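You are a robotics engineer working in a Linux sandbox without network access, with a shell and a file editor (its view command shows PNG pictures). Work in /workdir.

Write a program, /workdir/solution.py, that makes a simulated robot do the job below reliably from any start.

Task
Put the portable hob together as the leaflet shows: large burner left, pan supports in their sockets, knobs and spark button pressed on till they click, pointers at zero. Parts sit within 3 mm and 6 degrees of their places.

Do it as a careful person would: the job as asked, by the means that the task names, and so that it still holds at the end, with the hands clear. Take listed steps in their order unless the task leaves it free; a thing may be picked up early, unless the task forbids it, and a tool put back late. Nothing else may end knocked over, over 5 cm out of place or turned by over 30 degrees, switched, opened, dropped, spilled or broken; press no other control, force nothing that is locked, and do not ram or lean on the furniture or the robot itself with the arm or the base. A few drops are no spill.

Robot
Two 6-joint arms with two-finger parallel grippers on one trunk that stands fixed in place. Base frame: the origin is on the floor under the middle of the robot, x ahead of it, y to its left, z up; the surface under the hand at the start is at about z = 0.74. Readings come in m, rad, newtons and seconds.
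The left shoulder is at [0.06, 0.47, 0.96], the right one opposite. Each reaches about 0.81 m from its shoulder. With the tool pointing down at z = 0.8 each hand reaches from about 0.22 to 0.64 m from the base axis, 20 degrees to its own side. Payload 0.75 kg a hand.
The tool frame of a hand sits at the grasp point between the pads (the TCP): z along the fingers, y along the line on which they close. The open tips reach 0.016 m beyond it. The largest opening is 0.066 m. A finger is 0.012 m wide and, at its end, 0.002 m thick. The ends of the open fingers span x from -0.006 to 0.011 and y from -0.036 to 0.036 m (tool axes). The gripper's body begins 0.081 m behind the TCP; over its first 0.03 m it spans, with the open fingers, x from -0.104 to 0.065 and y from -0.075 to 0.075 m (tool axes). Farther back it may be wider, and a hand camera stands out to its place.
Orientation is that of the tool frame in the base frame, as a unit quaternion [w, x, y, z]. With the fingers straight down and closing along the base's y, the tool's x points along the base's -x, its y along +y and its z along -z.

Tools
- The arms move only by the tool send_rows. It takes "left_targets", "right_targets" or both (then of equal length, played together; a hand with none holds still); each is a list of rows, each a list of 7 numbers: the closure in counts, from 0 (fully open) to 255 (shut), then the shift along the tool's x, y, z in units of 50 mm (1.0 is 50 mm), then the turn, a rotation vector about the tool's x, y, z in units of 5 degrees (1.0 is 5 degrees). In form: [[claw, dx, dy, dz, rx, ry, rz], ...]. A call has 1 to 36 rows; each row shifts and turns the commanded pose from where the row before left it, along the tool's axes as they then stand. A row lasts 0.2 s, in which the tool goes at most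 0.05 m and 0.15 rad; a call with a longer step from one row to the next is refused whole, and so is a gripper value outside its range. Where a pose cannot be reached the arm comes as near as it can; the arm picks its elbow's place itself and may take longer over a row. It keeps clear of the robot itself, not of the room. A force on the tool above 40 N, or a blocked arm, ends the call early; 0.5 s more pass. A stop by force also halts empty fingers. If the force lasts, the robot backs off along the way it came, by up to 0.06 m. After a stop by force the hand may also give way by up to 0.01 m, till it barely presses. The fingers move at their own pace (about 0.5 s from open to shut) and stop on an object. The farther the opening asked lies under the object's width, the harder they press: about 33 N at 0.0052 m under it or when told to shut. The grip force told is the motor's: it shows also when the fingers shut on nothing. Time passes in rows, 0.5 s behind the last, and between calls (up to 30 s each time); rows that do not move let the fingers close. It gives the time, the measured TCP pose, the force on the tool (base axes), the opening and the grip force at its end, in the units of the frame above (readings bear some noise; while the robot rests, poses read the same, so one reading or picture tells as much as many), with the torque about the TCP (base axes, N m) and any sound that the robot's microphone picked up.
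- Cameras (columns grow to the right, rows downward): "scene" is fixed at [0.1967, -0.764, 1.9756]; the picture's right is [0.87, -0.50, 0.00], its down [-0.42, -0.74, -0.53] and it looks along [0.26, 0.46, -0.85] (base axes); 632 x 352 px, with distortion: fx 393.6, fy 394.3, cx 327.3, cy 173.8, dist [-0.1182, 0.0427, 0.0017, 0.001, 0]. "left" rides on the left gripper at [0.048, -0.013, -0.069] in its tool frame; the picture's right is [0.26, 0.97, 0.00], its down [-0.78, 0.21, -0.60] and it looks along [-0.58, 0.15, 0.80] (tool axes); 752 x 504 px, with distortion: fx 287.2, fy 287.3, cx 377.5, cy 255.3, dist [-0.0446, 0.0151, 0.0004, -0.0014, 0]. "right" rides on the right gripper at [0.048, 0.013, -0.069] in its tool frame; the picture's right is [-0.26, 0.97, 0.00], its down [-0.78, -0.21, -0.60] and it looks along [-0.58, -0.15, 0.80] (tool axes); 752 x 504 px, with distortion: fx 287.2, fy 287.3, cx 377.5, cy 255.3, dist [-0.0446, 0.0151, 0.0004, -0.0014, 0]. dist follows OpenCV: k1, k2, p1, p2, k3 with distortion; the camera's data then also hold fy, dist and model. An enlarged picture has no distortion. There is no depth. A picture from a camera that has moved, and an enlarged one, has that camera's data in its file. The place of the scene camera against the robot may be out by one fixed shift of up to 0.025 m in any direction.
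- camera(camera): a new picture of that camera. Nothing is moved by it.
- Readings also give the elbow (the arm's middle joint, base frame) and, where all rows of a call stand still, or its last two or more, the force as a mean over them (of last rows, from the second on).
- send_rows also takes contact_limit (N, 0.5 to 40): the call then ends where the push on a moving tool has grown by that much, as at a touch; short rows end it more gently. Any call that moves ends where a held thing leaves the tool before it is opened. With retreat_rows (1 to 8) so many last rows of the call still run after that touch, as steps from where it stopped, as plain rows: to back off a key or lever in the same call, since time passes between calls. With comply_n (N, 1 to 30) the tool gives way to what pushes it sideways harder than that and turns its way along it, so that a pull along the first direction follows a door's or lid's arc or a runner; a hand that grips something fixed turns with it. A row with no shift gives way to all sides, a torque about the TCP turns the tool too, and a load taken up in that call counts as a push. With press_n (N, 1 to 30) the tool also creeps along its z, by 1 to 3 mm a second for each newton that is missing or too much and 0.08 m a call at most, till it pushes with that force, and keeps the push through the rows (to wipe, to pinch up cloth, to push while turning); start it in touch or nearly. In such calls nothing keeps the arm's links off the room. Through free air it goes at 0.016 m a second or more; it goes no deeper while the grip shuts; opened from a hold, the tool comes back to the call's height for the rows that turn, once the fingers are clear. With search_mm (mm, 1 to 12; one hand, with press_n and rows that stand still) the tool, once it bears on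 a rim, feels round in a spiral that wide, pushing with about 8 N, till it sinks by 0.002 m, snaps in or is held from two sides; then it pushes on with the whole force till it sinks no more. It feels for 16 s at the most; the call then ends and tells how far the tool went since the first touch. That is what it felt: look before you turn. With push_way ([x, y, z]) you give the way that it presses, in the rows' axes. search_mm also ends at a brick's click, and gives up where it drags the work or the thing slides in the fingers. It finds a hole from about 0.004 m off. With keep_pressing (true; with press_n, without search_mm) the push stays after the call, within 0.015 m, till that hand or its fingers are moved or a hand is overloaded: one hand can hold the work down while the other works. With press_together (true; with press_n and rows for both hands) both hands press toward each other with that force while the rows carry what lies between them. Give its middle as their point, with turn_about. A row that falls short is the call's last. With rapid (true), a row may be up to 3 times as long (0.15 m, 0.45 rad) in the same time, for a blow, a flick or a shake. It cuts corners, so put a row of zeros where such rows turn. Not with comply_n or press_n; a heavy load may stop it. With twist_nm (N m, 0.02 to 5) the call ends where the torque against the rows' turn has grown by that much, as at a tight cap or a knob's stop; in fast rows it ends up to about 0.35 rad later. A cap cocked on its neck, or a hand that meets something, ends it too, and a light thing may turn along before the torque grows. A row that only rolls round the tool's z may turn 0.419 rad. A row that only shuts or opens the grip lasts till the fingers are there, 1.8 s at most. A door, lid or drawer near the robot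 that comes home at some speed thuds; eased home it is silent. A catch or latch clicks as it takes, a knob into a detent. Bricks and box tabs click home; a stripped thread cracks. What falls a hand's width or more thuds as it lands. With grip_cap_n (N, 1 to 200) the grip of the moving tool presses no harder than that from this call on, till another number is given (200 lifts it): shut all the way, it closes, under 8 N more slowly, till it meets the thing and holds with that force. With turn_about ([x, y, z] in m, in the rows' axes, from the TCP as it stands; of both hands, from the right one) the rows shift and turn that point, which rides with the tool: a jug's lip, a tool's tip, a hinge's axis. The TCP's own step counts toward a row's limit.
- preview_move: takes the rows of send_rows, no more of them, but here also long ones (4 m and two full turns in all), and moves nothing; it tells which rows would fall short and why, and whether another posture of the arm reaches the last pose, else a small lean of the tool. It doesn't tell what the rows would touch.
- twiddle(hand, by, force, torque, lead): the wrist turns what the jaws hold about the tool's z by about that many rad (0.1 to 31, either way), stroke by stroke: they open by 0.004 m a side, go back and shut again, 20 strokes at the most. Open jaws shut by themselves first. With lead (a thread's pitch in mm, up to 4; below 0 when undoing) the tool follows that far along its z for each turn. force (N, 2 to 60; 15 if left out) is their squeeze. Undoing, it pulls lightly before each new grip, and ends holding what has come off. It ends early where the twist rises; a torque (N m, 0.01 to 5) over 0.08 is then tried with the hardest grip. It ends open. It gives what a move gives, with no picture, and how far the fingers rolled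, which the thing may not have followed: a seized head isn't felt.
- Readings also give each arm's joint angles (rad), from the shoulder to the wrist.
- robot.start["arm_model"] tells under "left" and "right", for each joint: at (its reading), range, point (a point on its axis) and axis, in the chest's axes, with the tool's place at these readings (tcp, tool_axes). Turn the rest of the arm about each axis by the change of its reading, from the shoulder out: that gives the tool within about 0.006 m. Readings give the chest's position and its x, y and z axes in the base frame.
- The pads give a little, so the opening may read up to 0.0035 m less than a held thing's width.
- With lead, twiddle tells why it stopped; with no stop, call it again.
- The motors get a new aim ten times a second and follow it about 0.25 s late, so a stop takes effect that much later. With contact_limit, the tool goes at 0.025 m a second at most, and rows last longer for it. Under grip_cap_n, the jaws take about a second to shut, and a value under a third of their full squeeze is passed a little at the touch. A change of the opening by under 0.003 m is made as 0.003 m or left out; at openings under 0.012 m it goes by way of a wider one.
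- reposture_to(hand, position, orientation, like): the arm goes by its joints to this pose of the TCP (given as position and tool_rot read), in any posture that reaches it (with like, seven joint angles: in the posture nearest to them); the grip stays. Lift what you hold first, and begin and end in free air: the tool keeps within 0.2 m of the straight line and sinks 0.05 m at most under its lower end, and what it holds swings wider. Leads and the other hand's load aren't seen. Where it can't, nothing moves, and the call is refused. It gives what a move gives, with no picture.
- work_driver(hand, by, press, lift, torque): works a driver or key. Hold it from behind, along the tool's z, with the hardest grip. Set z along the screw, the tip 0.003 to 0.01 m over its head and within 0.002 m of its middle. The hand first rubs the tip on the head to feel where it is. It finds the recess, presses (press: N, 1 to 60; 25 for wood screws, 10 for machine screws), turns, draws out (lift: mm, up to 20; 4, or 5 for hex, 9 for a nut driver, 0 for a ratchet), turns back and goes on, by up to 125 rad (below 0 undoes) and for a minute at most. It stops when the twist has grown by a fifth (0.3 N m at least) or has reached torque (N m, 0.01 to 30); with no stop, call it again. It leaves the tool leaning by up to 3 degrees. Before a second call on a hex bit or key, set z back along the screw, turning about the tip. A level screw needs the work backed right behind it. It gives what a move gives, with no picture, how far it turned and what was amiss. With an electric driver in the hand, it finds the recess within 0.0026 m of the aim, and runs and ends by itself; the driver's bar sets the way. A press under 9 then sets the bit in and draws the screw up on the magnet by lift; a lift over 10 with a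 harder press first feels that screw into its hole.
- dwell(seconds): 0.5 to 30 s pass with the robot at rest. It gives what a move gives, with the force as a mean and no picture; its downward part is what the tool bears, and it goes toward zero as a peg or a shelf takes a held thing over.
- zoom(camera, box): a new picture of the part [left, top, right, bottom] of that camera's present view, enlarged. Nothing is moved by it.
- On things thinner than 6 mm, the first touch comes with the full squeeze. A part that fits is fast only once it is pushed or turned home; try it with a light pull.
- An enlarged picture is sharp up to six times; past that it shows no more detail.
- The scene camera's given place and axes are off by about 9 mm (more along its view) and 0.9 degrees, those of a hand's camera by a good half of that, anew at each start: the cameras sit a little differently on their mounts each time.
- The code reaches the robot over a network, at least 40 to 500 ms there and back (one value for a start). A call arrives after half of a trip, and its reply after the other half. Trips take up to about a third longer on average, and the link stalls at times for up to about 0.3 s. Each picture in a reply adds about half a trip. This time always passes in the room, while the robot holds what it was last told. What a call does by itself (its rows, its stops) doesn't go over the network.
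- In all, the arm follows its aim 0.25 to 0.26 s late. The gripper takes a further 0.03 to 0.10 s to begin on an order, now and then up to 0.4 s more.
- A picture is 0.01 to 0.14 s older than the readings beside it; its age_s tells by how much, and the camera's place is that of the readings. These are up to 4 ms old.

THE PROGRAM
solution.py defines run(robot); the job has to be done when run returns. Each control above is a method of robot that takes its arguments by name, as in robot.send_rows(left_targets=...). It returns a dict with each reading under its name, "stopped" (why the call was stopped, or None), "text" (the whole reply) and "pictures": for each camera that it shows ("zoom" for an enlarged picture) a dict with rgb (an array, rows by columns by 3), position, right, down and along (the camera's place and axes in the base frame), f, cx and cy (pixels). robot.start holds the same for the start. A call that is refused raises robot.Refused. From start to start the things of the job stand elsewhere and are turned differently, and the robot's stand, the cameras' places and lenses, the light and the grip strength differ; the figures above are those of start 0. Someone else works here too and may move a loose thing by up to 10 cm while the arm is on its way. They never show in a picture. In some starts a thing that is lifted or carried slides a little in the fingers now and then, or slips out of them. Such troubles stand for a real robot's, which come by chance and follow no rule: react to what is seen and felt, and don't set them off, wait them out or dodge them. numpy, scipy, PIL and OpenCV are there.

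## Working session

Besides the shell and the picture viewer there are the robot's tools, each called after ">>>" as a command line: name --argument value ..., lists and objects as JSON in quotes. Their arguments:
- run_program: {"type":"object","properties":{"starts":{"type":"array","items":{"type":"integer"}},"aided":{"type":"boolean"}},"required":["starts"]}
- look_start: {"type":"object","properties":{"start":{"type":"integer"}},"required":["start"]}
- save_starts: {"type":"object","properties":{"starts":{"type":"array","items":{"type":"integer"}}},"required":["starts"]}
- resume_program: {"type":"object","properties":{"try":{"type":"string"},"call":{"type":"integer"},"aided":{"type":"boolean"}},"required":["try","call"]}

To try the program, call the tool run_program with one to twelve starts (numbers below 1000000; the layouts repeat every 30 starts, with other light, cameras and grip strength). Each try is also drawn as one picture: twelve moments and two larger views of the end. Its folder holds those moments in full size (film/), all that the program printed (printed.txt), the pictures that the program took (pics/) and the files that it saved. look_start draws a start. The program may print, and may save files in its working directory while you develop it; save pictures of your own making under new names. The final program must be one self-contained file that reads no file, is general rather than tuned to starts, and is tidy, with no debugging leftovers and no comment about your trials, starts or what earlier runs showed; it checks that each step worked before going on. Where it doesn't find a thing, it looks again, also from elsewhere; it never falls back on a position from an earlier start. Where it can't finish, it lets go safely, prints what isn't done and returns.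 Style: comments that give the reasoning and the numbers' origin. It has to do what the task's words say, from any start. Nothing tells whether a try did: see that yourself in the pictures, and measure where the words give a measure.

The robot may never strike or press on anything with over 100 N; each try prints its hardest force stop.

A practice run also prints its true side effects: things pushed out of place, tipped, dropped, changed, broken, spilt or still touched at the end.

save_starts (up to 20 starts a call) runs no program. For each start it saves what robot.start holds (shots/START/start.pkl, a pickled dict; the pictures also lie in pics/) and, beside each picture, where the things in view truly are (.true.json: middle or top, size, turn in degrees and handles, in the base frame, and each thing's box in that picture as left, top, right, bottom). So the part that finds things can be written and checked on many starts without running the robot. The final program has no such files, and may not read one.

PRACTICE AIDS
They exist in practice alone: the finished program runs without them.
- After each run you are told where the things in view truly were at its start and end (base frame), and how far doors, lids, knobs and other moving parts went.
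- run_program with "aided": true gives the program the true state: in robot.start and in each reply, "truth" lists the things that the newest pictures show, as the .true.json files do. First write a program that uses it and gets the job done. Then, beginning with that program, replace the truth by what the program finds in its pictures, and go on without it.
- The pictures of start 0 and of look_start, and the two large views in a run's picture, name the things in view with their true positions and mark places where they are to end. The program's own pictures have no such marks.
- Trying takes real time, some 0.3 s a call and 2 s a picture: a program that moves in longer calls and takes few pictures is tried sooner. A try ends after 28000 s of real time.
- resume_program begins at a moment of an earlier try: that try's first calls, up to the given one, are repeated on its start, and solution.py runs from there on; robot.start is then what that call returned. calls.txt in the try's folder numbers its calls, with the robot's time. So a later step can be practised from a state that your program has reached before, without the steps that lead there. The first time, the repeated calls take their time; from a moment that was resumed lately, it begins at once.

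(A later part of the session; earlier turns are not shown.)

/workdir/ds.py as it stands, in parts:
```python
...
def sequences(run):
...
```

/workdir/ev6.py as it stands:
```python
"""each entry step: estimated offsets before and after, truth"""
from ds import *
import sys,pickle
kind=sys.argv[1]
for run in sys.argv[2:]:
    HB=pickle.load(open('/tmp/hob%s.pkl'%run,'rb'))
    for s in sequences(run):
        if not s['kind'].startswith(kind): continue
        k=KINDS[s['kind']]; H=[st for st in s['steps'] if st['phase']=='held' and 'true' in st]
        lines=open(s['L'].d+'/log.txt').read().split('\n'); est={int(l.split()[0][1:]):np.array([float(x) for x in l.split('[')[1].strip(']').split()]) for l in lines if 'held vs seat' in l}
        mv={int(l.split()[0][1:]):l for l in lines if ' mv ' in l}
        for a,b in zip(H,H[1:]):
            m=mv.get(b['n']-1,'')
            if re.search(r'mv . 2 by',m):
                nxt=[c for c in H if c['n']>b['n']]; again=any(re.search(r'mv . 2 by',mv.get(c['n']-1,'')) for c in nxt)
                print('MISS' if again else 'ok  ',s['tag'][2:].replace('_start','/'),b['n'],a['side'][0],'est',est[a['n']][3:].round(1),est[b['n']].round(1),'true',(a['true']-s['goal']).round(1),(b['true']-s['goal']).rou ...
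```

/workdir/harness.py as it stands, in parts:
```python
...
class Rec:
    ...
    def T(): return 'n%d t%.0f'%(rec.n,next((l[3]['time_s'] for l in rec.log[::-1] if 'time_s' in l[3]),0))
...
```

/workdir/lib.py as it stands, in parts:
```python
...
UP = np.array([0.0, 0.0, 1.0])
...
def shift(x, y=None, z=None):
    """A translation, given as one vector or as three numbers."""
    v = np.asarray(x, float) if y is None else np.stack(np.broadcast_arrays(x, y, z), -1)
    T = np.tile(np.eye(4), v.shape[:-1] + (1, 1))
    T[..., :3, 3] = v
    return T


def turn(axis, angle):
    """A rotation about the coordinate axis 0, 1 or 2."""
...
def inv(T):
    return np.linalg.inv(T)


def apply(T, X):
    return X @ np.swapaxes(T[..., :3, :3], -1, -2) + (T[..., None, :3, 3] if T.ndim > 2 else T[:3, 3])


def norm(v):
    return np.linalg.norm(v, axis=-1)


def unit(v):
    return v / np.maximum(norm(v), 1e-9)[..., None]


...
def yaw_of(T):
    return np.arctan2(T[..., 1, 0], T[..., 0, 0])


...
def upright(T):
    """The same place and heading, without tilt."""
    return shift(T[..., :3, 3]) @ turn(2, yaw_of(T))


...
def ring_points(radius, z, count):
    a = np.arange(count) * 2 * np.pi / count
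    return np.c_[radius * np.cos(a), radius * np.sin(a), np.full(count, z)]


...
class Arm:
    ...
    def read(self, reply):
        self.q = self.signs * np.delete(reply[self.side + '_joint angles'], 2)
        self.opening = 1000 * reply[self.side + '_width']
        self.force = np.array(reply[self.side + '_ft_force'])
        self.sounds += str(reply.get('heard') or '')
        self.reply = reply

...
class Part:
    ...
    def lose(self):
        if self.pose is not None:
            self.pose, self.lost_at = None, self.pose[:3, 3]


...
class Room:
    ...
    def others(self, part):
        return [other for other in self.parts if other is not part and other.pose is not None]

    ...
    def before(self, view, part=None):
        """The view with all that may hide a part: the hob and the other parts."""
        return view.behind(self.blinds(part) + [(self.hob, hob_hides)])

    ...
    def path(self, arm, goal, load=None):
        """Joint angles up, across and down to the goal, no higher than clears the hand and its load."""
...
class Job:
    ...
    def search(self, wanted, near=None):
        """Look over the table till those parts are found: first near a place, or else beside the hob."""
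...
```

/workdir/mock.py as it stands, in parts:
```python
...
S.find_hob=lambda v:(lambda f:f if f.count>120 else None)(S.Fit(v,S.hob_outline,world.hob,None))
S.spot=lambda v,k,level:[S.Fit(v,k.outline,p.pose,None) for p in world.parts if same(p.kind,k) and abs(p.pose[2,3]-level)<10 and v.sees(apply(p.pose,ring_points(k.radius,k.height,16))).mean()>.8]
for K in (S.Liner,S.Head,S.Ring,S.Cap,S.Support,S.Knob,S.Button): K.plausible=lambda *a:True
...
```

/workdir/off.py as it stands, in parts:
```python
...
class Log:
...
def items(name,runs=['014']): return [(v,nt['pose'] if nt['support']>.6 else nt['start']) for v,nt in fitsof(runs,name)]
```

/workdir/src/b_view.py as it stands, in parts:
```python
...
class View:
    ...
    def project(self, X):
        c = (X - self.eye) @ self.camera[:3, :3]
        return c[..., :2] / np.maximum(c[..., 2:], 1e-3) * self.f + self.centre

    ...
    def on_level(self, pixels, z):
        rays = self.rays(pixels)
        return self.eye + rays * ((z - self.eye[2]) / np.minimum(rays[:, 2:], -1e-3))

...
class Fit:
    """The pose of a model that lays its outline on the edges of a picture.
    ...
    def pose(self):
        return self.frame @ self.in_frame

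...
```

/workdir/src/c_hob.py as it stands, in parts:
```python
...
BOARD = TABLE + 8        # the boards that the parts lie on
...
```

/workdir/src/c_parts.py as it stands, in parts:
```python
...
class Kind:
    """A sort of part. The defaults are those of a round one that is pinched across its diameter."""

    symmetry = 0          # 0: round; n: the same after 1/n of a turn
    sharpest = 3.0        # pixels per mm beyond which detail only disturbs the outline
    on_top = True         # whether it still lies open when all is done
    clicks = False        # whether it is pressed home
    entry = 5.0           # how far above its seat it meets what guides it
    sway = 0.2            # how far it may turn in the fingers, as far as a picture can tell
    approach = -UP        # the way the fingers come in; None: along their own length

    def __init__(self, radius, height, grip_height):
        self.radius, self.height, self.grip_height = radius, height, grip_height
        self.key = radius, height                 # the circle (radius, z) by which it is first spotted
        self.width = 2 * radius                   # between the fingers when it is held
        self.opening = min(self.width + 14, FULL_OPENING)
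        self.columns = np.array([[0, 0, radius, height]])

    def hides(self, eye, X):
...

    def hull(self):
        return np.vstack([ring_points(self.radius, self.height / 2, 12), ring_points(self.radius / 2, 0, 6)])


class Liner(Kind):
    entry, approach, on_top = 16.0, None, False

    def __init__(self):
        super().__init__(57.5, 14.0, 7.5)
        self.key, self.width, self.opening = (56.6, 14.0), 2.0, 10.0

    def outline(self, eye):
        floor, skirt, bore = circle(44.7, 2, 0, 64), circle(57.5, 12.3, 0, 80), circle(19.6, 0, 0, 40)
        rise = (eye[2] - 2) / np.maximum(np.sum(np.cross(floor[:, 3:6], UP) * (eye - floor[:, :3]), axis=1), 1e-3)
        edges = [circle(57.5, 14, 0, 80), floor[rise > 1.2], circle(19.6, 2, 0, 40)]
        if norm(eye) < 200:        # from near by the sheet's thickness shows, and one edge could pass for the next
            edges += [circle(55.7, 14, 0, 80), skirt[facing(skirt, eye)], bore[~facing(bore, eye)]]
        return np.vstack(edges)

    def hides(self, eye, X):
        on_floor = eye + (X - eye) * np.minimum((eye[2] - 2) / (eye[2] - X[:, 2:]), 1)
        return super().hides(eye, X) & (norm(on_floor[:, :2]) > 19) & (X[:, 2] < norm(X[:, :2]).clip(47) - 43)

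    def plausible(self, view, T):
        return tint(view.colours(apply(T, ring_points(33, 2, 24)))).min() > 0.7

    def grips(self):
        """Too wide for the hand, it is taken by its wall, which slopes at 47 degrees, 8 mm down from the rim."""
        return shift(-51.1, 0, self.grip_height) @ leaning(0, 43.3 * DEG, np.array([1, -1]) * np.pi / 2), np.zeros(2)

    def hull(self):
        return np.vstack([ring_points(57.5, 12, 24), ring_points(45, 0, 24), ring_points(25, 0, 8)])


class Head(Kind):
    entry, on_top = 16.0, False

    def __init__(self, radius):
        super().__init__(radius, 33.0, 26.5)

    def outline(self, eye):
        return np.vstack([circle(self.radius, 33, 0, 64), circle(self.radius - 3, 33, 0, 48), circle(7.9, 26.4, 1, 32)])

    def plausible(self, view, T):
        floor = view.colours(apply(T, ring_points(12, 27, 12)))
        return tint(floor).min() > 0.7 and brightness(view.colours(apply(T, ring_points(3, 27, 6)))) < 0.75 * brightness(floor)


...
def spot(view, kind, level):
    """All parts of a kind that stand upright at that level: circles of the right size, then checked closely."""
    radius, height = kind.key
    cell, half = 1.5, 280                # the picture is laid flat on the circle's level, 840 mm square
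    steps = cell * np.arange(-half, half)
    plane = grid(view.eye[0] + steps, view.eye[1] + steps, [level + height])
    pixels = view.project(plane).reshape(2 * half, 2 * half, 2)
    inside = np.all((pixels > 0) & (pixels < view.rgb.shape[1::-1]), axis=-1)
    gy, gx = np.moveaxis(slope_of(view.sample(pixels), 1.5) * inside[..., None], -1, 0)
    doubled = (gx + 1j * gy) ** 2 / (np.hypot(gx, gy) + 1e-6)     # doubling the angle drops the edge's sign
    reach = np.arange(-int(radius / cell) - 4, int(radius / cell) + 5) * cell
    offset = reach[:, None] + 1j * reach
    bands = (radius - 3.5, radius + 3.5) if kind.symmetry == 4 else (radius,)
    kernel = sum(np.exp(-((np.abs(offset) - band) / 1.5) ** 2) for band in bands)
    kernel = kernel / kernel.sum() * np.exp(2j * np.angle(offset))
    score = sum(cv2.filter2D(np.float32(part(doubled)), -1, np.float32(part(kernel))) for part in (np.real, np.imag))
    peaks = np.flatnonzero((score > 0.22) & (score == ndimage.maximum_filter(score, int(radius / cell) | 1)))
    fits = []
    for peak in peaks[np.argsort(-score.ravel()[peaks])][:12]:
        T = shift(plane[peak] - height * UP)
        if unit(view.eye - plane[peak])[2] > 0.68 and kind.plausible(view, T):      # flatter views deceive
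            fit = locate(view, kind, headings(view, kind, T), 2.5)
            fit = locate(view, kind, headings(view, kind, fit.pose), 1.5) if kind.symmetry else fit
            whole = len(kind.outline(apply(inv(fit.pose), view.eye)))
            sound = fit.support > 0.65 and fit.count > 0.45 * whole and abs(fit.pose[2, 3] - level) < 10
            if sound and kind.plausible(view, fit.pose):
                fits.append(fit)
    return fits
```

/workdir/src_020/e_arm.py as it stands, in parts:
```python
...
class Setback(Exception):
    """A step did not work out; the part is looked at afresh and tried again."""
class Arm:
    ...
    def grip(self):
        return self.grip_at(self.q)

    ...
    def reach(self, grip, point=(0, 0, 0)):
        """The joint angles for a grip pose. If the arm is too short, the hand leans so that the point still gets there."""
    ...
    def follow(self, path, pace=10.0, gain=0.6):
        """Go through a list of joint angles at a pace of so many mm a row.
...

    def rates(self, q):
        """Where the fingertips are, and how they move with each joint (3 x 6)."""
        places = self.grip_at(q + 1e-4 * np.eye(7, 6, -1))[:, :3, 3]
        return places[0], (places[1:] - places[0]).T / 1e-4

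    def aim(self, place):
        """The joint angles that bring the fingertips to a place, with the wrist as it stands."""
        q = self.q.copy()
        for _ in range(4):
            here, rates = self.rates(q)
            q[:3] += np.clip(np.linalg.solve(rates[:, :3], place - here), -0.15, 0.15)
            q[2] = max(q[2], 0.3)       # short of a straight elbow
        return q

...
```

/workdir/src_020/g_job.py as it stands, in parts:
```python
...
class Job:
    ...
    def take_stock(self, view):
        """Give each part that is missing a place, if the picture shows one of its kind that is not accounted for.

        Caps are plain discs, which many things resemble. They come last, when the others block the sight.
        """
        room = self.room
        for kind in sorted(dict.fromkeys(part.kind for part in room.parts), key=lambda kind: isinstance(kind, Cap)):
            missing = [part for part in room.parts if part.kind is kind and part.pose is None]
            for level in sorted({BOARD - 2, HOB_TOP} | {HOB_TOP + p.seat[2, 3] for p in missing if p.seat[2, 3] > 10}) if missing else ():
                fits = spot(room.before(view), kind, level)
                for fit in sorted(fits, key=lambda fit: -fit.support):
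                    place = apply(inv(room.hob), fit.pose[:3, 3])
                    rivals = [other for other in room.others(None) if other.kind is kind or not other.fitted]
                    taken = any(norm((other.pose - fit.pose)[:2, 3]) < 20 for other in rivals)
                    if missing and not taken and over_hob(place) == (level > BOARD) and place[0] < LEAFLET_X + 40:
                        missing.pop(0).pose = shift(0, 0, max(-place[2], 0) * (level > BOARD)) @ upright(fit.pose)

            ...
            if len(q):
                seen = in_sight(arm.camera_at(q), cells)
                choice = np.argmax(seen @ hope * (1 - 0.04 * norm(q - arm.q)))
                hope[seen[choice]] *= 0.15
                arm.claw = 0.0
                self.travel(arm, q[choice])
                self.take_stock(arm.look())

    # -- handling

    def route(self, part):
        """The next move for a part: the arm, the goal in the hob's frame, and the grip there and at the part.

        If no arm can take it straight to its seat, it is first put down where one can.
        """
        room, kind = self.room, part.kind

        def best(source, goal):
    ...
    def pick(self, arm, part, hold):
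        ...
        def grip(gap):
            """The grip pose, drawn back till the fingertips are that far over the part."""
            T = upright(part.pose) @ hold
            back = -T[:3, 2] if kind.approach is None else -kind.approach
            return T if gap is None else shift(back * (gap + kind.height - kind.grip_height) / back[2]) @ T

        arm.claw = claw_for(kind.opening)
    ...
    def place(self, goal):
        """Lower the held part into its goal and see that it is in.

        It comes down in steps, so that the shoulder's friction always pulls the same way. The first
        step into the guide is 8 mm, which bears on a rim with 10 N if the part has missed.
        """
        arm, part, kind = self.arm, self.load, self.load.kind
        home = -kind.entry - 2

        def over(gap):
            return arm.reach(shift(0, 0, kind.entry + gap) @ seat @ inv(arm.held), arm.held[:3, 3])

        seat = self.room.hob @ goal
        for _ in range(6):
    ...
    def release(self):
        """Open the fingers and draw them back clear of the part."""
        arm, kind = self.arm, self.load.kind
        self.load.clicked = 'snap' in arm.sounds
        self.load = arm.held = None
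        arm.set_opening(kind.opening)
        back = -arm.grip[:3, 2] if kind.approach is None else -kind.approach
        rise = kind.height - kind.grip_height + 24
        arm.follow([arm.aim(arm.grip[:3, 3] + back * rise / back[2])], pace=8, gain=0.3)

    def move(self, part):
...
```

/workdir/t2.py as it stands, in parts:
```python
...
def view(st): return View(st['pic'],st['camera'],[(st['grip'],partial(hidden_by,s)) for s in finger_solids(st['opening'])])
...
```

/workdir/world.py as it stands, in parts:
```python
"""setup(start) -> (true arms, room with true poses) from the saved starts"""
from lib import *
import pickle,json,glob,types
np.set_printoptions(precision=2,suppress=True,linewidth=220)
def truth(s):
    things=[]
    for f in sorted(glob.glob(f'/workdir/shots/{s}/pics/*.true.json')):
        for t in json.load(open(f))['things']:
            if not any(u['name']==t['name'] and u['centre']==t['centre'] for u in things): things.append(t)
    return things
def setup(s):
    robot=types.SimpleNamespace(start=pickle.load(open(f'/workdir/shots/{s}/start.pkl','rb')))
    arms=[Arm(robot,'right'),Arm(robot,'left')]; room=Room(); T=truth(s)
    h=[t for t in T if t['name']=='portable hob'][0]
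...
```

View /workdir/v/m.png

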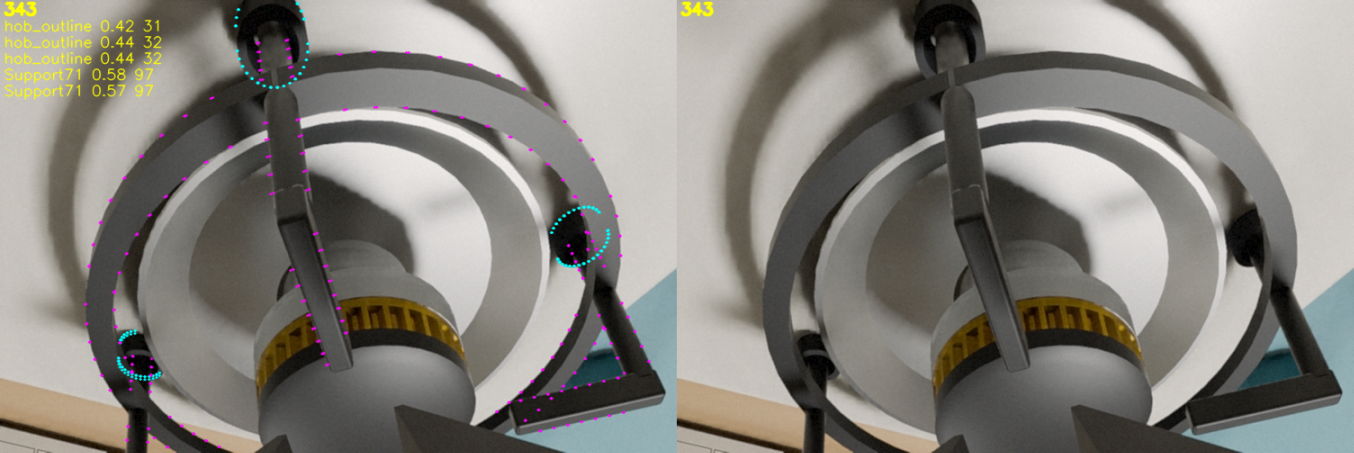

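```bash
cd /workdir && cat > t.py <<'E'
import glob,re,os,numpy as np
F=[]
for d in sorted(glob.glob('runs/01[6-9]*')+glob.glob('runs/020*')):
    pick=False
    for l in open(d+'/log.txt'):
        if ' ROUTE ' in l: pick=True
        if 'opening (0,)' in l or 'CHECKPOINT' in l or ': ' in l: pick=False
        if pick and ' mv ' in l:
            g=[[float(x) for x in s.split()] for s in re.findall(r'\[(.*?)\]',l)]
            F.append((g[3][2],g[1][2],g[0][2],os.path.basename(d),l.split()[0]))
F.sort(reverse=True); print(len(F)); [print(f) for f in F[:12]]; print(np.percentile([f[0] for f in F],[50,90,99]))
E
python t.py; python ev6.py Liner 019 020 | cut -c1-200 | sort | head -60
```

```text
2075
(16.0, 5.1, -6.1, '020_start18', 'n175')
(16.0, 4.5, -5.1, '020_start18', 'n176')
(13.0, 6.1, -5.9, '020_start18', 'n174')
(11.0, 5.9, -17.3, '020_start18', 'n173')
(9.0, 1.5, -15.2, '017_start8', 'n374')
(7.0, 2.1, -16.4, '017_start8', 'n126')
(6.0, 0.4, -18.2, '016_start1', 'n371')
(4.0, 2.2, -11.7, '020_start18', 'n239')
(4.0, 0.2, -19.8, '017_start8', 'n48')
(4.0, -0.3, -21.8, '019_start10', 'n90')
(4.0, -0.4, -18.1, '019_start15', 'n346')
(4.0, -0.5, -14.7, '020_start29', 'n230')
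[2. 3. 4.]
MISS 0/19 101 l est [ 0.9 -1.  22.7] [-1.5  0.4 -0.6  1.2 -2.7 16.1] true [ 1.1 -0.3 22.8] [ 2.1 -1.2 16. ] err [ 3.9 -0.9 7.7]  q2 1.03
MISS 0/19 110 l est [-1.   1.7 20.3] [-0.7  0.3 -0.5 -0.6 -0.9 14.4] true [-1.9  0.7 20.2] [ 0.1 -1.3 14. ] err [ 1.5 -0.9 6.2]  q2 1.04
MISS 0/19 119 l est [-1.2  0.9 20.4] [-1.4  1.2 -1.1  0.3 -1.  14. ] true [-1.9 -0.3 20. ] [ 1.1 -0.3 14. ] err [ 1.6 -0.9 4.6]  q2 1.04
MISS 0/19 128 l est [-1.   0.9 21.2] [-1.3  0.5 -0.9 -0.3 -1.  14. ] true [-0.9 -0.3 21.2] [ 0.1 -1.3 14. ] err [ 1.4 -0.2 4.4]  q2 1.07
MISS 0/20 100 l est [-0.1  0.1 21.3] [-1.8  0.1 -0.7 -0.5 -0.9 14.3] true [-0.  -0.8 21.2] [ 1.  -0.8 14.2] err [ 0.4 -1.3 5.4]  q2 0.99
MISS 0/21 57 l est [-0.2 -0.7 23.1] [-2.2  0.9 -0.9 -0.2 -1.3 14.7] true [-0.6 -1.  23.2] [ 0.4 -1.1 14.8] err [ 1. -0.7 3.5]  q2 1.22
MISS 0/22 85 r est [ 0.3 -0.1 22.3] [ 0.9 -1.3  0.5  1.3  0.1 13.7] true [-0.5  0.3 22.2] [ 0.5  1.3 14. ] err [ 1.6 -0. 4.4]  q2 1.38
MISS 0/23 117 l est [-1.   0.  23.4] [ 0.   0.5  0.1 -3.4  1.   7.8] true [-1.4 -1.1 23. ] [ 0.6 -1.1  7.8] err [-0.8 0.3 -1.2]  q2 1.10
MISS 0/23 65 l est [ 0.5 -0.8 20.9] [-1.7  0.4 -0.6  0.2 -0.5 14.3] true [ 0.6 -1.1 21. ] [ 0.6 -1.1 14. ] err [1.2 0.1 4. ]  q2 1.09
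MISS 0/24 86 r est [-1.   0.4 22. ] [ 0.3 -0.7  0.3  0.2 -0.4 13.7] true [-1.2  0.5 22. ] [ 0.8  0.5 13. ] err [0.7 0.5 4.3]  q2 1.38
MISS 0/26 57 l est [ 0.4  1.1 19.8] [-1.4  0.4 -0.6  0.4 -0.5 13.5] true [-0.4  1.3 19.8] [ 0.6 -0.7 14. ] err [1.2 0.7 3.6]  q2 1.08
MISS 0/26 66 l est [-0.6  1.  22.2] [-1.6  0.6 -0.7  0.3 -1.1 14.4] true [-1.4  0.3 22. ] [ 0.6 -0.7 14.2] err [ 1.3 -0.4 3.9]  q2 1.09
MISS 0/26 75 l est [-1.1  1.2 20.4] [-2.   0.8 -0.4  1.  -2.2 15.8] true [-1.4  0.3 20.2] [ 1.6 -1.7 16. ] err [ 2.9 -0.7 6.5]  q2 1.09
MISS 0/27 108 l est [-0.3  0.4 20.7] [-0.7 -0.2 -0.3 -0.1 -0.4 13.9] true [-0.4  0.2 20.8] [ 0.7 -0.8 13.8] err [0.8 0.2 4. ]  q2 1.05
MISS 0/27 99 l est [ 0.6 -0.  20.7] [-0.9  0.1 -0.2 -0.2 -0.4 14.1] true [ 0.6  0.2 20.8] [ 0.7 -0.8 14. ] err [ 0.6 -1.1 5.4]  q2 1.05
MISS 9/14 109 l est [-1.1 -0.2 21.8] [ 1.9 -1.5 -0.   0.1 -0.1 12.9] true [-4.8  1.7 25. ] [-4.8  0.7 15.8] err [0.2 0.4 3. ]  q2 1.09
MISS 9/14 161 l est [-1.1  0.7 18.1] [-1.3 -0.7 -0.4  1.9 -0.9 14.4] true [-0.8  0.7 18. ] [ 1.2 -1.3 14.2] err [ 2.4 -0.6 5.2]  q2 1.03
MISS 9/14 170 l est [-0.2  0.9 23.2] [-1.4 -0.8 -0.2  1.8 -1.1 14.5] true [ 0.2  0.7 23.2] [ 1.2 -1.3 15. ] err [ 2.4 -0.7 5.4]  q2 1.03
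MISS 9/14 61 l est [-0.2 -1.  20.9] [ 0.1 -0.8  0.6  2.3  1.8 12. ] true [-4.8  0.7 23.8] [-2.8 -0.3 14.8] err [ 1.3 -1. 2.1]  q2 1.09
MISS 9/14 72 l est [ 0.2 -1.  21.5] [ 0.2 -0.7 -0.2  1.7  0.7 12. ] true [-4.8  0.7 22. ] [-1.8 -0.3 14.2] err [ 1.4 -2.2 3.1]  q2 1.10
MISS 9/14 85 l est [ 2.8 -0.8 25.1] [ 1.3 -1.4  0.   0.1  0.1 13. ] true [-3.8 -2.3 28. ] [-3.8 -0.3 15.8] err [ 1.2 -0.2 3.6]  q2 1.09
MISS 9/14 98 l est [ 1.8 -1.5 25. ] [ 1.8 -2.1  0.3  1.4  0.3 12.3] true [-4.8 -0.3 28. ] [-3.8 -0.3 15. ] err [ 0.2 -2.4 3.9]  q2 1.09
MISS 9/15 70 l est [ 1.3  0.4 22.9] [-2.1  0.1 -0.6  0.2 -0.7 13.6] true [ 1.1  0.7 23. ] [ 0.1 -1.3 14. ] err [ 0.8 -0.7 4.3]  q2 1.14
MISS 9/17 106 l est [ 0.3  0.3 21.3] [-1.8 -0.9 -0.7  2.1 -1.8 15.8] true [ 0.2  0.5 21.2] [ 2.2 -1.5 16. ] err [ 2.6 -1. 4.3]  q2 1.10
MISS 9/9 110 l est [-0.6  0.  23.1] [-2.2 -1.8 -0.1  1.1 -1.4 13.9] true [-0.2 -0.5 23. ] [ 0.8 -0.5 14.2] err [1.5 0. 4.7]  q2 1.01
MISS 9/9 80 r est [ 2.8 -2.1 22. ] [ 2.7 -1.5 -0.3 -2.   2.9 18.7] true [-0.2 -1.5 19.8] [ 4.   3.4 17. ] err [2.7 2.7 7.7]  q2 1.36
ok   0/18 101 l est [-0.2  0.4 20.9] [-0.1  0.5 -0.3 -1.2  0.6  6.5] true [-0.4  0.5 21. ] [-1.4  0.5  6.2] err [-0.9 0.5 -1.1]  q2 1.09
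ok   0/18 60 l est [-0.4 -1.  25.1] [ 0.2  0.4 -0.1  0.3  0.3  6.3] true [ 0.5 -0.6 25.2] [0.6 0.4 6. ] err [-0. -0. -0.8]  q2 1.06
ok   0/18 80 r est [ 0.1 -0.3 21.2] [ 0.  -0.1 -0.1  0.3 -0.1  9.7] true [ 0.2  0.4 21.2] [ 0.2  0.4 10. ] err [0.1 0.3 1. ]  q2 1.30
ok   0/19 137 l est [ 0.1  0.5 22.9] [-0.7 -0.1 -0.3  0.5 -0.4 13.2] true [ 0.1 -0.3 23. ] [ 0.1 -0.3 13.2] err [ 0.8 -0.5 3.5]  q2 1.07
ok   0/19 60 l est [-0.2 -0.4 22.7] [-0.   0.  -0.4  0.4 -0.6  8.5] true [ 0.1 -0.3 22.8] [ 0.1 -1.3  8.8] err [ 1.2 -0.5 0.6]  q2 1.03
ok   0/19 80 r est [-0.   0.7 21.7] [ 0.2 -0.2  0.2  0.7 -0.1  9. ] true [-0.3  0.7 21.8] [0.7 0.7 9. ] err [1.3 0.1 0.4]  q2 1.42
ok   0/20 109 l est [-1.1  1.  19.1] [ 0.4  0.1 -0.1 -0.4  0.8  6.4] true [-1.  -0.8 19. ] [-0.   0.2  6.2] err [-0.4 0.1 -1. ]  q2 1.00
ok   0/20 59 l est [ 0.9  0.  21.8] [ 0.4  0.2  0.  -0.9  1.5  5.6] true [ 1.   0.2 21.8] [-1.   1.2  5.8] err [-1.4 0. -1.6]  q2 1.02
ok   0/20 79 r est [ 0.8 -0.7 24.2] [0.1 0.2 0.1 0.  0.7 7.5] true [ 1.2  0.2 24. ] [0.2 1.2 7.2] err [-0.2 0.3 -0.8]  q2 1.34
ok   0/21 107 l est [-0.1  0.3 22.7] [ 0.  -0.1 -0.   0.5 -0.3  8.8] true [-0.5 -0.  23. ] [ 0.5 -0.1  9. ] err [ 0.4 -1.1 1.4]  q2 1.21
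ok   0/21 66 l est [-0.8 -0.9 23.1] [ 0.2  0.6  0.2 -0.5  1.2  5.4] true [-0.6 -1.  23.2] [-1.5  1.   5.2] err [-1.3 0.8 -3.2]  q2 1.24
ok   0/21 86 r est [-0.6  0.3 21.8] [-0.5 -0.3  0.4  0.5 -0.8  8.1] true [-1.   0.7 21.8] [1.  0.6 8. ] err [ 1.6 -0.2 0.6]  q2 1.47
ok   0/22 116 l est [ 0.2 -0.8 24.7] [ 0.2  0.6 -0.2 -1.5  0.3  5.3] true [-0.  -0.6 25. ] [-2.   0.5  5.2] err [-1.2 0.1 -1.9]  q2 1.01
ok   0/22 65 l est [ 0.3 -1.1 24.6] [ 0.   0.2  0.1 -0.4  1.6  7.2] true [ 1.  -0.6 25. ] [-2.   0.5  7.2] err [-1.6 0.5 -0.2]  q2 1.01
ok   0/22 94 r est [-0.5  2.2 22.7] [-0.   0.4  0.1 -0.7 -0.2  5.8] true [-2.5  1.4 23. ] [-0.6 -0.7  6. ] err [-0.5 -0.2 -1.7]  q2 1.39
ok   0/23 126 l est [-0.6 -0.5 21.6] [-0.   0.4  0.  -0.6  0.2  6.2] true [-0.4 -1.1 21.2] [-0.4 -1.1  6.2] err [-0.9 0.1 -1.5]  q2 1.10
ok   0/23 74 l est [ 1.2  0.7 21.9] [ 0.3  0.1 -0.2 -0.1  0.7  6.3] true [ 0.6 -0.1 21.8] [-0.4 -0.1  6.2] err [-0.6 -0. -0.7]  q2 1.11
ok   0/23 95 r est [ 0.5 -1.2 21.8] [ 0.4  0.3  0.1 -1.3  0.3  7.2] true [ 1.1 -0.1 21.8] [-0.9 -0.1  7. ] err [-1.3 -0.8 -0.3]  q2 1.31
ok   0/24 116 l est [-0.  -0.2 22.7] [0.  0.6 0.1 0.  0.  4.6] true [-0.3 -0.5 22.8] [-0.3  0.5  5. ] err [ 0.1 0.2 -2.8]  q2 1.10
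ok   0/24 62 l est [-0.2 -0.8 20.9] [-0.1  0.7 -0.4  0.7  0.1  7. ] true [ 0.7 -0.5 21. ] [0.7 0.5 7. ] err [ 1.1 0.3 -1.2]  q2 1.11
ok   0/24 95 r est [ 3.1 -0.5 23.6] [ 0.4 -0.1 -0.  -1.4 -0.1 11.4] true [ 2.8  1.5 23.8] [-1.2 -0.5 11.2] err [-1.1 -0.6 2.6]  q2 1.37
ok   0/25 103 l est [ 2.   0.6 22.8] [ 0.3 -0.1  0.2  0.8  0.7  7.4] true [ 1.5  0.1 22.8] [0.5 0.1 7.2] err [0.9 0.4 0.7]  q2 1.10
ok   0/25 59 l est [ 1.   0.5 20.8] [-0.3  0.1 -0.2  0.7  0.  10.9] true [ 0.5  0.1 20.8] [ 0.5  0.1 10.8] err [1. 0.5 2.1]  q2 1.11
ok   0/25 80 r est [-0.1 -0.  22.2] [-0.1  0.2  0.2  0.3 -0.4  7.9] true [-0.4  0.1 21.8] [0.6 0.1 7.8] err [0.4 0.6 0. ]  q2 1.33
ok   0/26 104 r est [-0.4 -0.4 22.2] [-0.1  0.5  0.  -0.6 -0.1  6.5] true [ 0.9 -0.7 22. ] [ 0.9 -0.7  6.2] err [-0.4 -0.2 -0.8]  q2 1.39
ok   0/26 125 l est [-0.6  0.  21.7] [-0.1  0.1 -0.3  0.3 -0.4  9.1] true [-0.4  0.3 22. ] [ 0.6 -0.7  9. ] err [ 0.7 -0.6 0.7]  q2 1.04
ok   0/26 84 l est [-0.1  0.2 23.8] [ 0.1  0.   0.   0.4 -0.3  7.8] true [-0.4  0.3 24. ] [0.6 0.3 8. ] err [ 0.2 0.1 -0.3]  q2 1.12
ok   0/27 117 l est [-0.2  0.6 20.7] [ 0.  -0.2 -0.4 -0.3 -0.4  8. ] true [-0.4  0.2 20.8] [-0.3 -0.8  8. ] err [ 0.2 -0.6 0.4]  q2 1.04
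ok   0/27 57 l est [-0.3 -0.2 23.2] [ 0.1  0.2 -0.1 -0.6  0.   6.8] true [-0.3 -0.8 23.2] [-0.3 -0.8  6.8] err [-0.7 -0.1 -1.7]  q2 1.07
ok   0/27 77 r est [-1.2  0.2 20.9] [-0.2  0.   0.4  0.   0.7  8.7] true [-1.3 -0.1 21. ] [-0.3  1.   8.8] err [-0.4 0.5 -0.5]  q2 1.35
ok   0/28 105 l est [ 1.8  0.2 25.4] [ 0.7  0.2  0.1 -0.9  1.2 10.2] true [ 2.1  0.  25.8] [-0.9  1.1 10. ] err [-0.5 0.7 2.2]  q2 1.12
ok   0/28 61 l est [ 1.6 -1.2 23.6] [-0.  -0.4 -0.2  0.5  0.4 10.4] true [ 2.1 -1.  23.2] [ 0.1  0.  10.2] err [-0. -0.6 3.6]  q2 1.09
ok   0/28 83 r est [ 0.2  0.9 23.8] [-0.4  0.4  0.4 -0.8  0.   6.1] true [ 0.9  1.  23.2] [-0.1  0.   6. ] err [-1.2 -0.8 -2.4]  q2 1.38
ok   0/29 103 l est [ 1.   0.9 23.3] [-0.1  0.1 -0.1  0.9 -0.1  8.4] true [ 1.5  0.5 23.2] [ 0.5 -0.5  8.8] err [ 1.3 -0.4 1.4]  q2 1.14
```

```bash
cd /workdir && cat > t.py <<'E'
from ds import *
R={}
for run in('019','020'):
    for s in sequences(run):
        H=[st for st in s['steps'] if st['phase']=='held' and 'true' in st]
        if not H or norm(s['goal'][:2]-[-120,0])%45<1 and s['kind'][:4] in('Ring','Cap2'): continue
        lines=open(s['L'].d+'/log.txt').read().split('\n'); mv={int(l.split()[0][1:]):l for l in lines if ' mv ' in l}
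        for a,b in zip(H,H[1:]):
            if re.search(r'mv . 2 by',mv.get(b['n']-1,'')):
                sh=apply(inv(a['hob']),np.array([60,470 if a['side']=='left' else -470,960.])); out=unit((s['goal']-sh)[:2])
                nxt=[c for c in H if c['n']>b['n']]; again=any(re.search(r'mv . 2 by',mv.get(c['n']-1,'')) for c in nxt)
                R.setdefault(s['kind'][:4],[]).append([again,(a['true']-s['goal'])[:2]@out,(b['true']-s['goal'])[:2]@out,(H[-1]['true']-s['goal'])[:2]@out,len(nxt)])
for k,v in R.items():
    v=np.array(v); ok=v[:,0]==0
    print(k,len(v),'miss',int(v[:,0].sum()),'ok: before/after/final',v[ok,1:4].mean(0),'sd',v[ok,1:4].std(0),'miss:',v[~ok,1:3].mean(0) if (~ok).any() else '',np.sort(v[~ok,2]).round(1))
E
python t.py
```

```text
Line 80 miss 26 ok: before/after/final [ 0.14 -0.11  0.52] sd [0.95 0.84 0.54] miss: [-0.93  0.75] [-3.9 -2.5 -2.5 -1.8 -1.1  0.9  0.9  0.9  0.9  1.   1.   1.   1.   1.   1.   1.   1.1  1.2  1.2  1.2  1.8  1.8  2.3  2.4  2.6  5. ]
Head 56 miss 2 ok: before/after/final [-0.51 -0.35  0.3 ] sd [0.95 0.72 0.45] miss: [0.2  1.26] [0.9 1.6]
Ring 36 miss 0 ok: before/after/final [-0.55 -0.06 -0.12] sd [1.17 0.78 0.74] miss:  []
Cap2 37 miss 0 ok: before/after/final [-0.51  0.65  0.52] sd [0.86 0.66 0.61] miss:  []
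Supp 39 miss 3 ok: before/after/final [-0.74  0.17  0.19] sd [0.92 0.58 0.62] miss: [-1.45  0.63] [0.4 0.5 1. ]
Knob 56 miss 2 ok: before/after/final [-0.38 -0.48  0.05] sd [1.21 0.75 0.66] miss: [-0.31  0.98] [-0.6  2.6]
Butt 19 miss 1 ok: before/after/final [ 0.01 -0.29  0.08] sd [1.2  0.7  0.62] miss: [-1.49  1.55] [1.5]
```

```bash
cd /workdir && python - <<'E'
def sub(f,a,b,n=1):
    s=open(f).read(); assert s.count(a)==n,(f,a,s.count(a)); open(f,'w').write(s.replace(a,b))
sub('src/c_parts.py','''    """All parts of a kind that stand upright at that level: circles of the right size, then checked closely."""''',
'''    """The poses of all parts of a kind that stand upright at that level, the clearest first.

    They are found as circles of the right size and then checked closely.
    """''')
sub('src/c_parts.py','''                fits.append(fit)
    return fits''','''                fits.append(fit)
    # The level is surer than a distance told from the size: slide each along the line of sight onto it.
    return [shift(view.on_level(view.project(apply(fit.pose, height * UP[None])), level + height)[0] - height * UP)
            @ turn(2, yaw_of(fit.pose)) for fit in sorted(fits, key=lambda fit: -fit.support)]''')
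sub('src/g_job.py','''                fits = spot(room.before(view), kind, level)
                for fit in sorted(fits, key=lambda fit: -fit.support):
                    place = apply(inv(room.hob), fit.pose[:3, 3])
''','''                for pose in spot(room.before(view), kind, level):
                    place = apply(inv(room.hob), pose[:3, 3])
''')
sub('src/g_job.py','''(other.pose - fit.pose)[:2, 3]''','''(other.pose - pose)[:2, 3]''')
sub('src/g_job.py','''missing.pop(0).pose = shift(0, 0, max(-place[2], 0) * (level > BOARD)) @ upright(fit.pose)''','''missing.pop(0).pose = pose''')
sub('src/g_job.py','''            for _ in range(4):
                if np.all(np.abs((inv(grip(gap)) @ arm.grip)[:3, 3]) < within):
                    break
                arm.follow([arm.reach(grip(gap))], pace=6)
''','''            if not arm.close_in(grip(gap), kind.way_out(grip(gap)), within):
                arm.follow([arm.reach(grip(40))], pace=12, gain=0)
                self.look_round(part)
                raise Setback('the fingers do not get to it')
''')
sub('src/g_job.py','''            back = -T[:3, 2] if kind.approach is None else -kind.approach
            return T if gap is None else shift(back * (gap + kind.height - kind.grip_height) / back[2]) @ T
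''','''            return T if gap is None else shift(kind.way_out(T) * (gap + kind.height - kind.grip_height)) @ T
''')
sub('src/g_job.py','''        back = -arm.grip[:3, 2] if kind.approach is None else -kind.approach
        rise = kind.height - kind.grip_height + 24
        arm.follow([arm.aim(arm.grip[:3, 3] + back * rise / back[2])], pace=8, gain=0.3)
''','''        rise = kind.height - kind.grip_height + 24
        arm.follow([arm.aim(arm.grip[:3, 3] + kind.way_out(arm.grip) * rise)], pace=8, gain=0.3)
''')
sub('src/c_parts.py','''    approach = -UP        # the way the fingers come in; None: along their own length
''','')
sub('src/c_parts.py','''    entry, approach, on_top = 16.0, None, False
''','''    entry, on_top = 16.0, False
''')
sub('src/c_parts.py','''    def hull(self):
        return np.vstack([ring_points(self.radius, self.height / 2, 12)''','''    def way_out(self, grip):
        """The line on which the open fingers come and go, as a step that rises by 1 mm."""
        return UP

    def hull(self):
        return np.vstack([ring_points(self.radius, self.height / 2, 12)''')
sub('src/c_parts.py','''    def hull(self):
        return np.vstack([ring_points(57.5, 12, 24)''','''    def way_out(self, grip):
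        return grip[:3, 2] / grip[2, 2]          # along the wall

    def hull(self):
        return np.vstack([ring_points(57.5, 12, 24)''')
sub('src/e_arm.py','''    def rates(self, q):''','''    def close_in(self, grip, way_out, within):
        """Bring the grip frame to a pose, within so many mm along each of its axes. Returns whether it got there.

        Every correction comes from above: where the joints turn round to lift, they jump by their play.
        """
        def miss():
            return np.max(np.abs((inv(grip) @ self.grip)[:3, 3]) / within)

        for _ in range(5):
            above = (self.grip - grip)[2, 3]
            if miss() < 1:
                break
            if above > 3 and self.force[2] > 8:       # it bears on something; in free air friction feigns 4 N
                return False
            self.follow([self.reach(T) for T in [shift(8 * way_out) @ grip] * int(above < 3) + [grip]], pace=6)
        return miss() < 1.6

    def rates(self, q):''')
sub('src/g_job.py','''    # -- handling
''','''    def look_round(self, part):
        """Find the loose neighbours of a part anew: someone may have moved one into the way."""
        place = part.pose[:3, 3]
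        near = [other for other in self.room.others(part) if not other.fitted and norm(other.pose[:3, 3] - place) < 250]
        for other in near:
            other.lose()
        self.search(near, place)

    # -- handling
''')
sub('src/g_job.py','''        step into the guide is 8 mm, which bears on a rim with 10 N if the part has missed.
''','''        step into the guide is 8 mm, which bears on a rim with 10 N if the part has missed. Bearing
        down makes the soft arm creep outward, so it aims 0.7 mm short, from where a chamfer leads in.
''')
sub('src/g_job.py','''            return arm.reach(shift(0, 0, kind.entry + gap) @ seat @ inv(arm.held), arm.held[:3, 3])
''','''            short = 0.7 * unit((arm.shoulder - seat[:3, 3]) * [1, 1, 0])
            return arm.reach(shift(short + (kind.entry + gap) * UP) @ seat @ inv(arm.held), arm.held[:3, 3])
''')
sub('mock.py','S.spot=lambda v,k,level:[S.Fit(v,k.outline,p.pose,None) for','S.spot=lambda v,k,level:[S.Fit(v,k.outline,p.pose,None).pose for')
E
python build.py xall.py; (python mock.py 3 & python mock.py 14 drop; wait); grep -h -B3 -A1 "left the tool\|leaves the tool\|slipped" runs/*/log.txt | grep -v "fit \|held " | cut -c1-220 | head -70
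```

```text
calls 384 cpu 69
start 3 time 701 calls 237 pics 145 not seated: []
calls 907 cpu 235
start 14 time 2308 calls 521 pics 383 not seated: ['large flame ring', 'small flame ring', 'large burner cap', 'small burner cap', 'left pan support', 'right pan support', 'right knob', 'spark button', 'left knob']
n83 t236   mv r 1 by [ -0.3  -0.3 -15.9] err [0.9 0.5 0.6] dq [ 0  1 -4  1  2 -4] F [2 0 2] w 66.0
n84 t238  opening (0,) 57.2 32.8
SETBACK the arm was stopped: None
--
n204 t453   mv r 1 by [  1.1  -0.5 -16.4] err [0.9 0.4 0.7] dq [ 0 -1 -3  1  2  3] F [1 0 2] w 58.0
n205 t454  opening (0,) 42.4 32.9
n206 t456   mv r 1 by [ 0.  0. 17.] err [-1.9 -1.  -3. ] dq [0 7 2 0 0 0] F [ 5  3 -4] w 42.4
n209 t461  opening (58,) 58.5 0.1
--
n235 t510   mv r 1 by [ -0.    1.  -15.7] err [ 1.7 -1.4  0.6] dq [-2 -3  2  0 -9 -5] F [0 0 2] w 66.0
n236 t512  opening (0,) 56.2 33.1
n237 t514   mv r 1 by [ 0.  0. 17.] err [-3.3 -0.1 -3.1] dq [0 4 6 0 0 2] F [ 6  0 -5] w 56.2
n240 t518  opening (66.0,) 66.0 0.1
--
n55 t184   mv l 1 by [ -3.9 -12.4 -14.6] err [-1.1  2.   0.7] dq [ 3 -6  6  5 -2 -8] F [2 0 2] w 10.4
n56 t185  opening (0,) 2.3 33.2
n57 t188   mv l 1 by [ 0.  0. 28.] err [-1.1 -0.8 -1.3] dq [-2  4 -1  1  2 -5] F [ 7 -1 -4] w 2.3
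n60 t192  opening (10.0,) 10.1 0.1
--
n287 t633   mv r 1 by [  0.    1.5 -10.3] err [ 0.1  0.7 -0.1] dq [ 0  3 -5  3  4  2] F [-3  0  2] w 65.9
n288 t634  opening (0,) 56.6 32.8
n289 t636   mv r 1 by [ 0.  0. 17.] err [ 0.4  0.5 -3.9] dq [  0  14 -11   2   3   0] F [10  1 -4] w 56.6
n292 t641  opening (66.0,) 65.9 0.1
--
n253 t623   mv r 1 by [  0.2   1.4 -14.5] err [ 1.7 -0.4  0.3] dq [-1 -3  1 -1 -8 -4] F [1 1 2] w 65.6
n254 t625  opening (0,) 56.2 27.4
n255 t627   mv r 1 by [ 0.  0. 17.] err [-4.3 -0.7 -4.8] dq [ 0  7 11  0 -4 -2] F [ 9  1 -4] w 56.2
n258 t634  opening (66.0,) 65.6 0.1
--
n249 t512   mv r 1 by [ -0.1   0.7 -14.9] err [-0.3 -0.7 -0.5] dq [-1 -2  6  1 -6 -5] F [-4 -1  2] w 58.0
n250 t513  opening (0,) 42.5 30.0
n251 t515   mv r 1 by [ 0.  0. 17.] err [-1.8  0.8 -1.5] dq [  0  -1   7   7  -2 -11] F [10  1 -4] w 42.5
n254 t520  opening (58,) 57.9 0.1
--
n179 t407   mv r 1 by [ -0.7  -0.8 -17.2] err [ 0.3  0.5 -1.7] dq [  0   2   4   9 -10 -10] F [-4  0  2] w 65.8
n180 t408  opening (0,) 57.2 25.1
n181 t410   mv r 1 by [ 0.  0. 17.] err [-1.8  0.5 -1.4] dq [ 0  0  6  5 -1 -5] F [ 8  0 -4] w 57.2
n184 t415  opening (66.0,) 65.8 0.1
--
n230 t499   mv r 1 by [  0.6  -0.4 -14.7] err [-1.1  0.8 -0.5] dq [ 1  1  2  2  2 -3] F [-4  0  4] w 65.8
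n231 t500  opening (0,) 56.7 25.2
n232 t502   mv r 1 by [ 0. -0. 17.] err [ 0.6  0.6 -1.8] dq [ 0  8 -6  3  2 -2] F [ 7  0 -6] w 56.7
n235 t507  opening (66.0,) 66.0 0.0
```

```bash
cd /workdir && grep -n "MOCK\|: \|ROUTE\|stock \[(" /tmp/mock/m_start14/log.txt | cut -c1-200 | tail -60
```

```text
38:n36 t97 stock [('right drip liner', [465.0, 276.0, 748.0], 6), ('right knob', [518.0, 151.0, 748.0], 31), ('spark button', [467.0, 186.0, 748.0], -84), ('left knob', [424.0, 141.0, 748.0], -34)]
42:n39 t107 stock [('left drip liner', [624.0, 293.0, 748.0], 6), ('large burner head', [592.0, 164.0, 749.0], 6)]
45:n41 t112 stock [('small burner head', [677.0, 173.0, 749.0], 6)]
53:n44 t122 stock [('large flame ring', [577.0, -358.0, 748.0], 2), ('small flame ring', [412.0, -363.0, 748.0], 2), ('large burner cap', [489.0, -361.0, 748.0], 2), ('small burner cap', [659.0, -355.
56:n46 t131 stock [('right pan support', [627.0, -480.0, 748.0], 47)]
59:n46 t131 ROUTE right drip liner left az-109 lean 43 bot -> az -75 lean 43 bot [ 0. 90.  0.]
88:MOCK touch -0.3 left [557.  34. 802.]
89:MOCK touch -0.3 left [557.  34. 802.]
90:MOCK touch -0.3 left [557.  34. 802.]
91:MOCK touch -0.3 left [557.  34. 802.]
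95:n66 t168 ROUTE right drip liner right az  70 lean 43 bot -> az  85 lean 43 bot [  0. -90.   0.]
132:n87 t201 ROUTE left drip liner left az -74 lean 43 bot -> az -75 lean 43 bot [ 0. 90.  0.]
163:MOCK touch -0.9 left [558.  34. 801.]
164:MOCK touch -0.9 left [558.  34. 801.]
165:MOCK touch -0.9 left [558.  34. 801.]
166:MOCK touch -0.9 left [558.  34. 801.]
168:MOCK touch -2.1 left [558.  36. 800.]
176:n110 t238 ROUTE small burner head left az -19 lean 34 top -> az -35 lean 34 top [ 0.  90.   0.5]
211:n132 t275 ROUTE small burner head right az  35 lean 28 top -> az   0 lean 28 top [  0.  -90.    0.5]
249:n156 t321 ROUTE large burner head left az -79 lean 37 top -> az -50 lean 37 top [ 0.  90.   0.5]
286:n177 t359 ROUTE large flame ring right az  77 lean 28 top -> az  50 lean 28 top [ 0. 90. 28.]
307:MOCK drop large flame ring [572.57 -15.93 797.  ]
309:large flame ring: the thing left the tool
1000:Giving up: the large flame ring could not be fitted
1002:Not fitted: large flame ring, small flame ring, large burner cap, small burner cap, left pan support, right pan support, right knob, spark button, left knob
```

```bash
cd /workdir && cat > t2.py <<'E'
from off import *
for d in sorted(glob.glob('runs/01[2-9]*')+glob.glob('runs/02*')):
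    if not os.path.exists(d+'/log.pkl'): continue
    L=Log(d)
    for i,(n,name,kw,r) in enumerate(L.log):
        if name=='send_rows' and r['stopped']:
            side='left' if 'left_targets' in kw else 'right'; prev=[l for l in L.log[:i] if side+'_position' in l[3]][-1][3]
            print(os.path.basename(d),n,r['stopped'][:70],'rows',len(kw[side+'_targets']),'dt %.1f'%(r['time_s']-prev['time_s']),'moved',(1e3*(np.array(r[side+'_position'])-prev[side+'_position'])).round(),'z %.0f'%(1e3*r[side+'_position'][2]),'w %.1f'%(1e3*prev[side+'_width']),r.get('heard'))
E
python t2.py
```

```text
015_start1 85 stopped in row 5 (right hand): the held thing left the tool; the comma rows 5 dt 2.2 moved [-2. -0. 11.] z 782 w 57.2 None
016_start1 207 stopped in row 5 (right hand): the held thing left the tool; the comma rows 17 dt 2.3 moved [10.  7. 81.] z 869 w 42.4 None
016_start1 238 stopped in row 5 (right hand): the held thing left the tool; the comma rows 20 dt 2.2 moved [  1.  -0. 104.] z 890 w 56.2 None
016_start2 58 stopped in row 5 (left hand): the held thing left the tool; the comman rows 17 dt 2.1 moved [ 1. -5. 74.] z 859 w 2.3 None
016_start2 290 stopped in row 6 (right hand): the held thing left the tool; the comma rows 30 dt 2.5 moved [  3.  -1. 128.] z 909 w 56.6 None
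017_start8 256 stopped in row 7 (right hand): the held thing left the tool; the comma rows 36 dt 3.1 moved [  4.   2. 142.] z 927 w 56.2 thud
019_start17 252 stopped in row 6 (right hand): the held thing left the tool; the comma rows 12 dt 2.5 moved [ 0.  6. 88.] z 872 w 42.5 None
020_start29 182 stopped in row 5 (right hand): the held thing left the tool; the comma rows 17 dt 2.4 moved [ 0.  1. 90.] z 878 w 57.2 None
020_start29 233 stopped in row 5 (right hand): the held thing left the tool; the comma rows 21 dt 2.3 moved [  1.  -0. 113.] z 900 w 56.7 None
```

```bash
cd /workdir && (python mock.py 22 & python mock.py 26; wait); grep -h "MOCK\|: " /tmp/mock/m_start22/log.txt /tmp/mock/m_start26/log.txt | head
```

```text
calls 383 cpu 87
start 22 time 708 calls 237 pics 144 not seated: []
calls 403 cpu 94
start 26 time 761 calls 252 pics 149 not seated: []
MOCK touch -0.2 left [562.  33. 802.]
MOCK touch -0.2 left [562.  33. 802.]
MOCK touch -0.2 left [562.  33. 802.]
MOCK touch -0.2 left [562.  33. 802.]
MOCK touch -0.9 left [561.  34. 801.]
  call 320 send_rows None ['heard: snap']
  call 343 send_rows None ['heard: snap']
  call 363 send_rows None ['heard: snap']
MOCK touch -0.2 right [573. -15. 843.]
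MOCK touch -0.2 right [573. -15. 843.]
```

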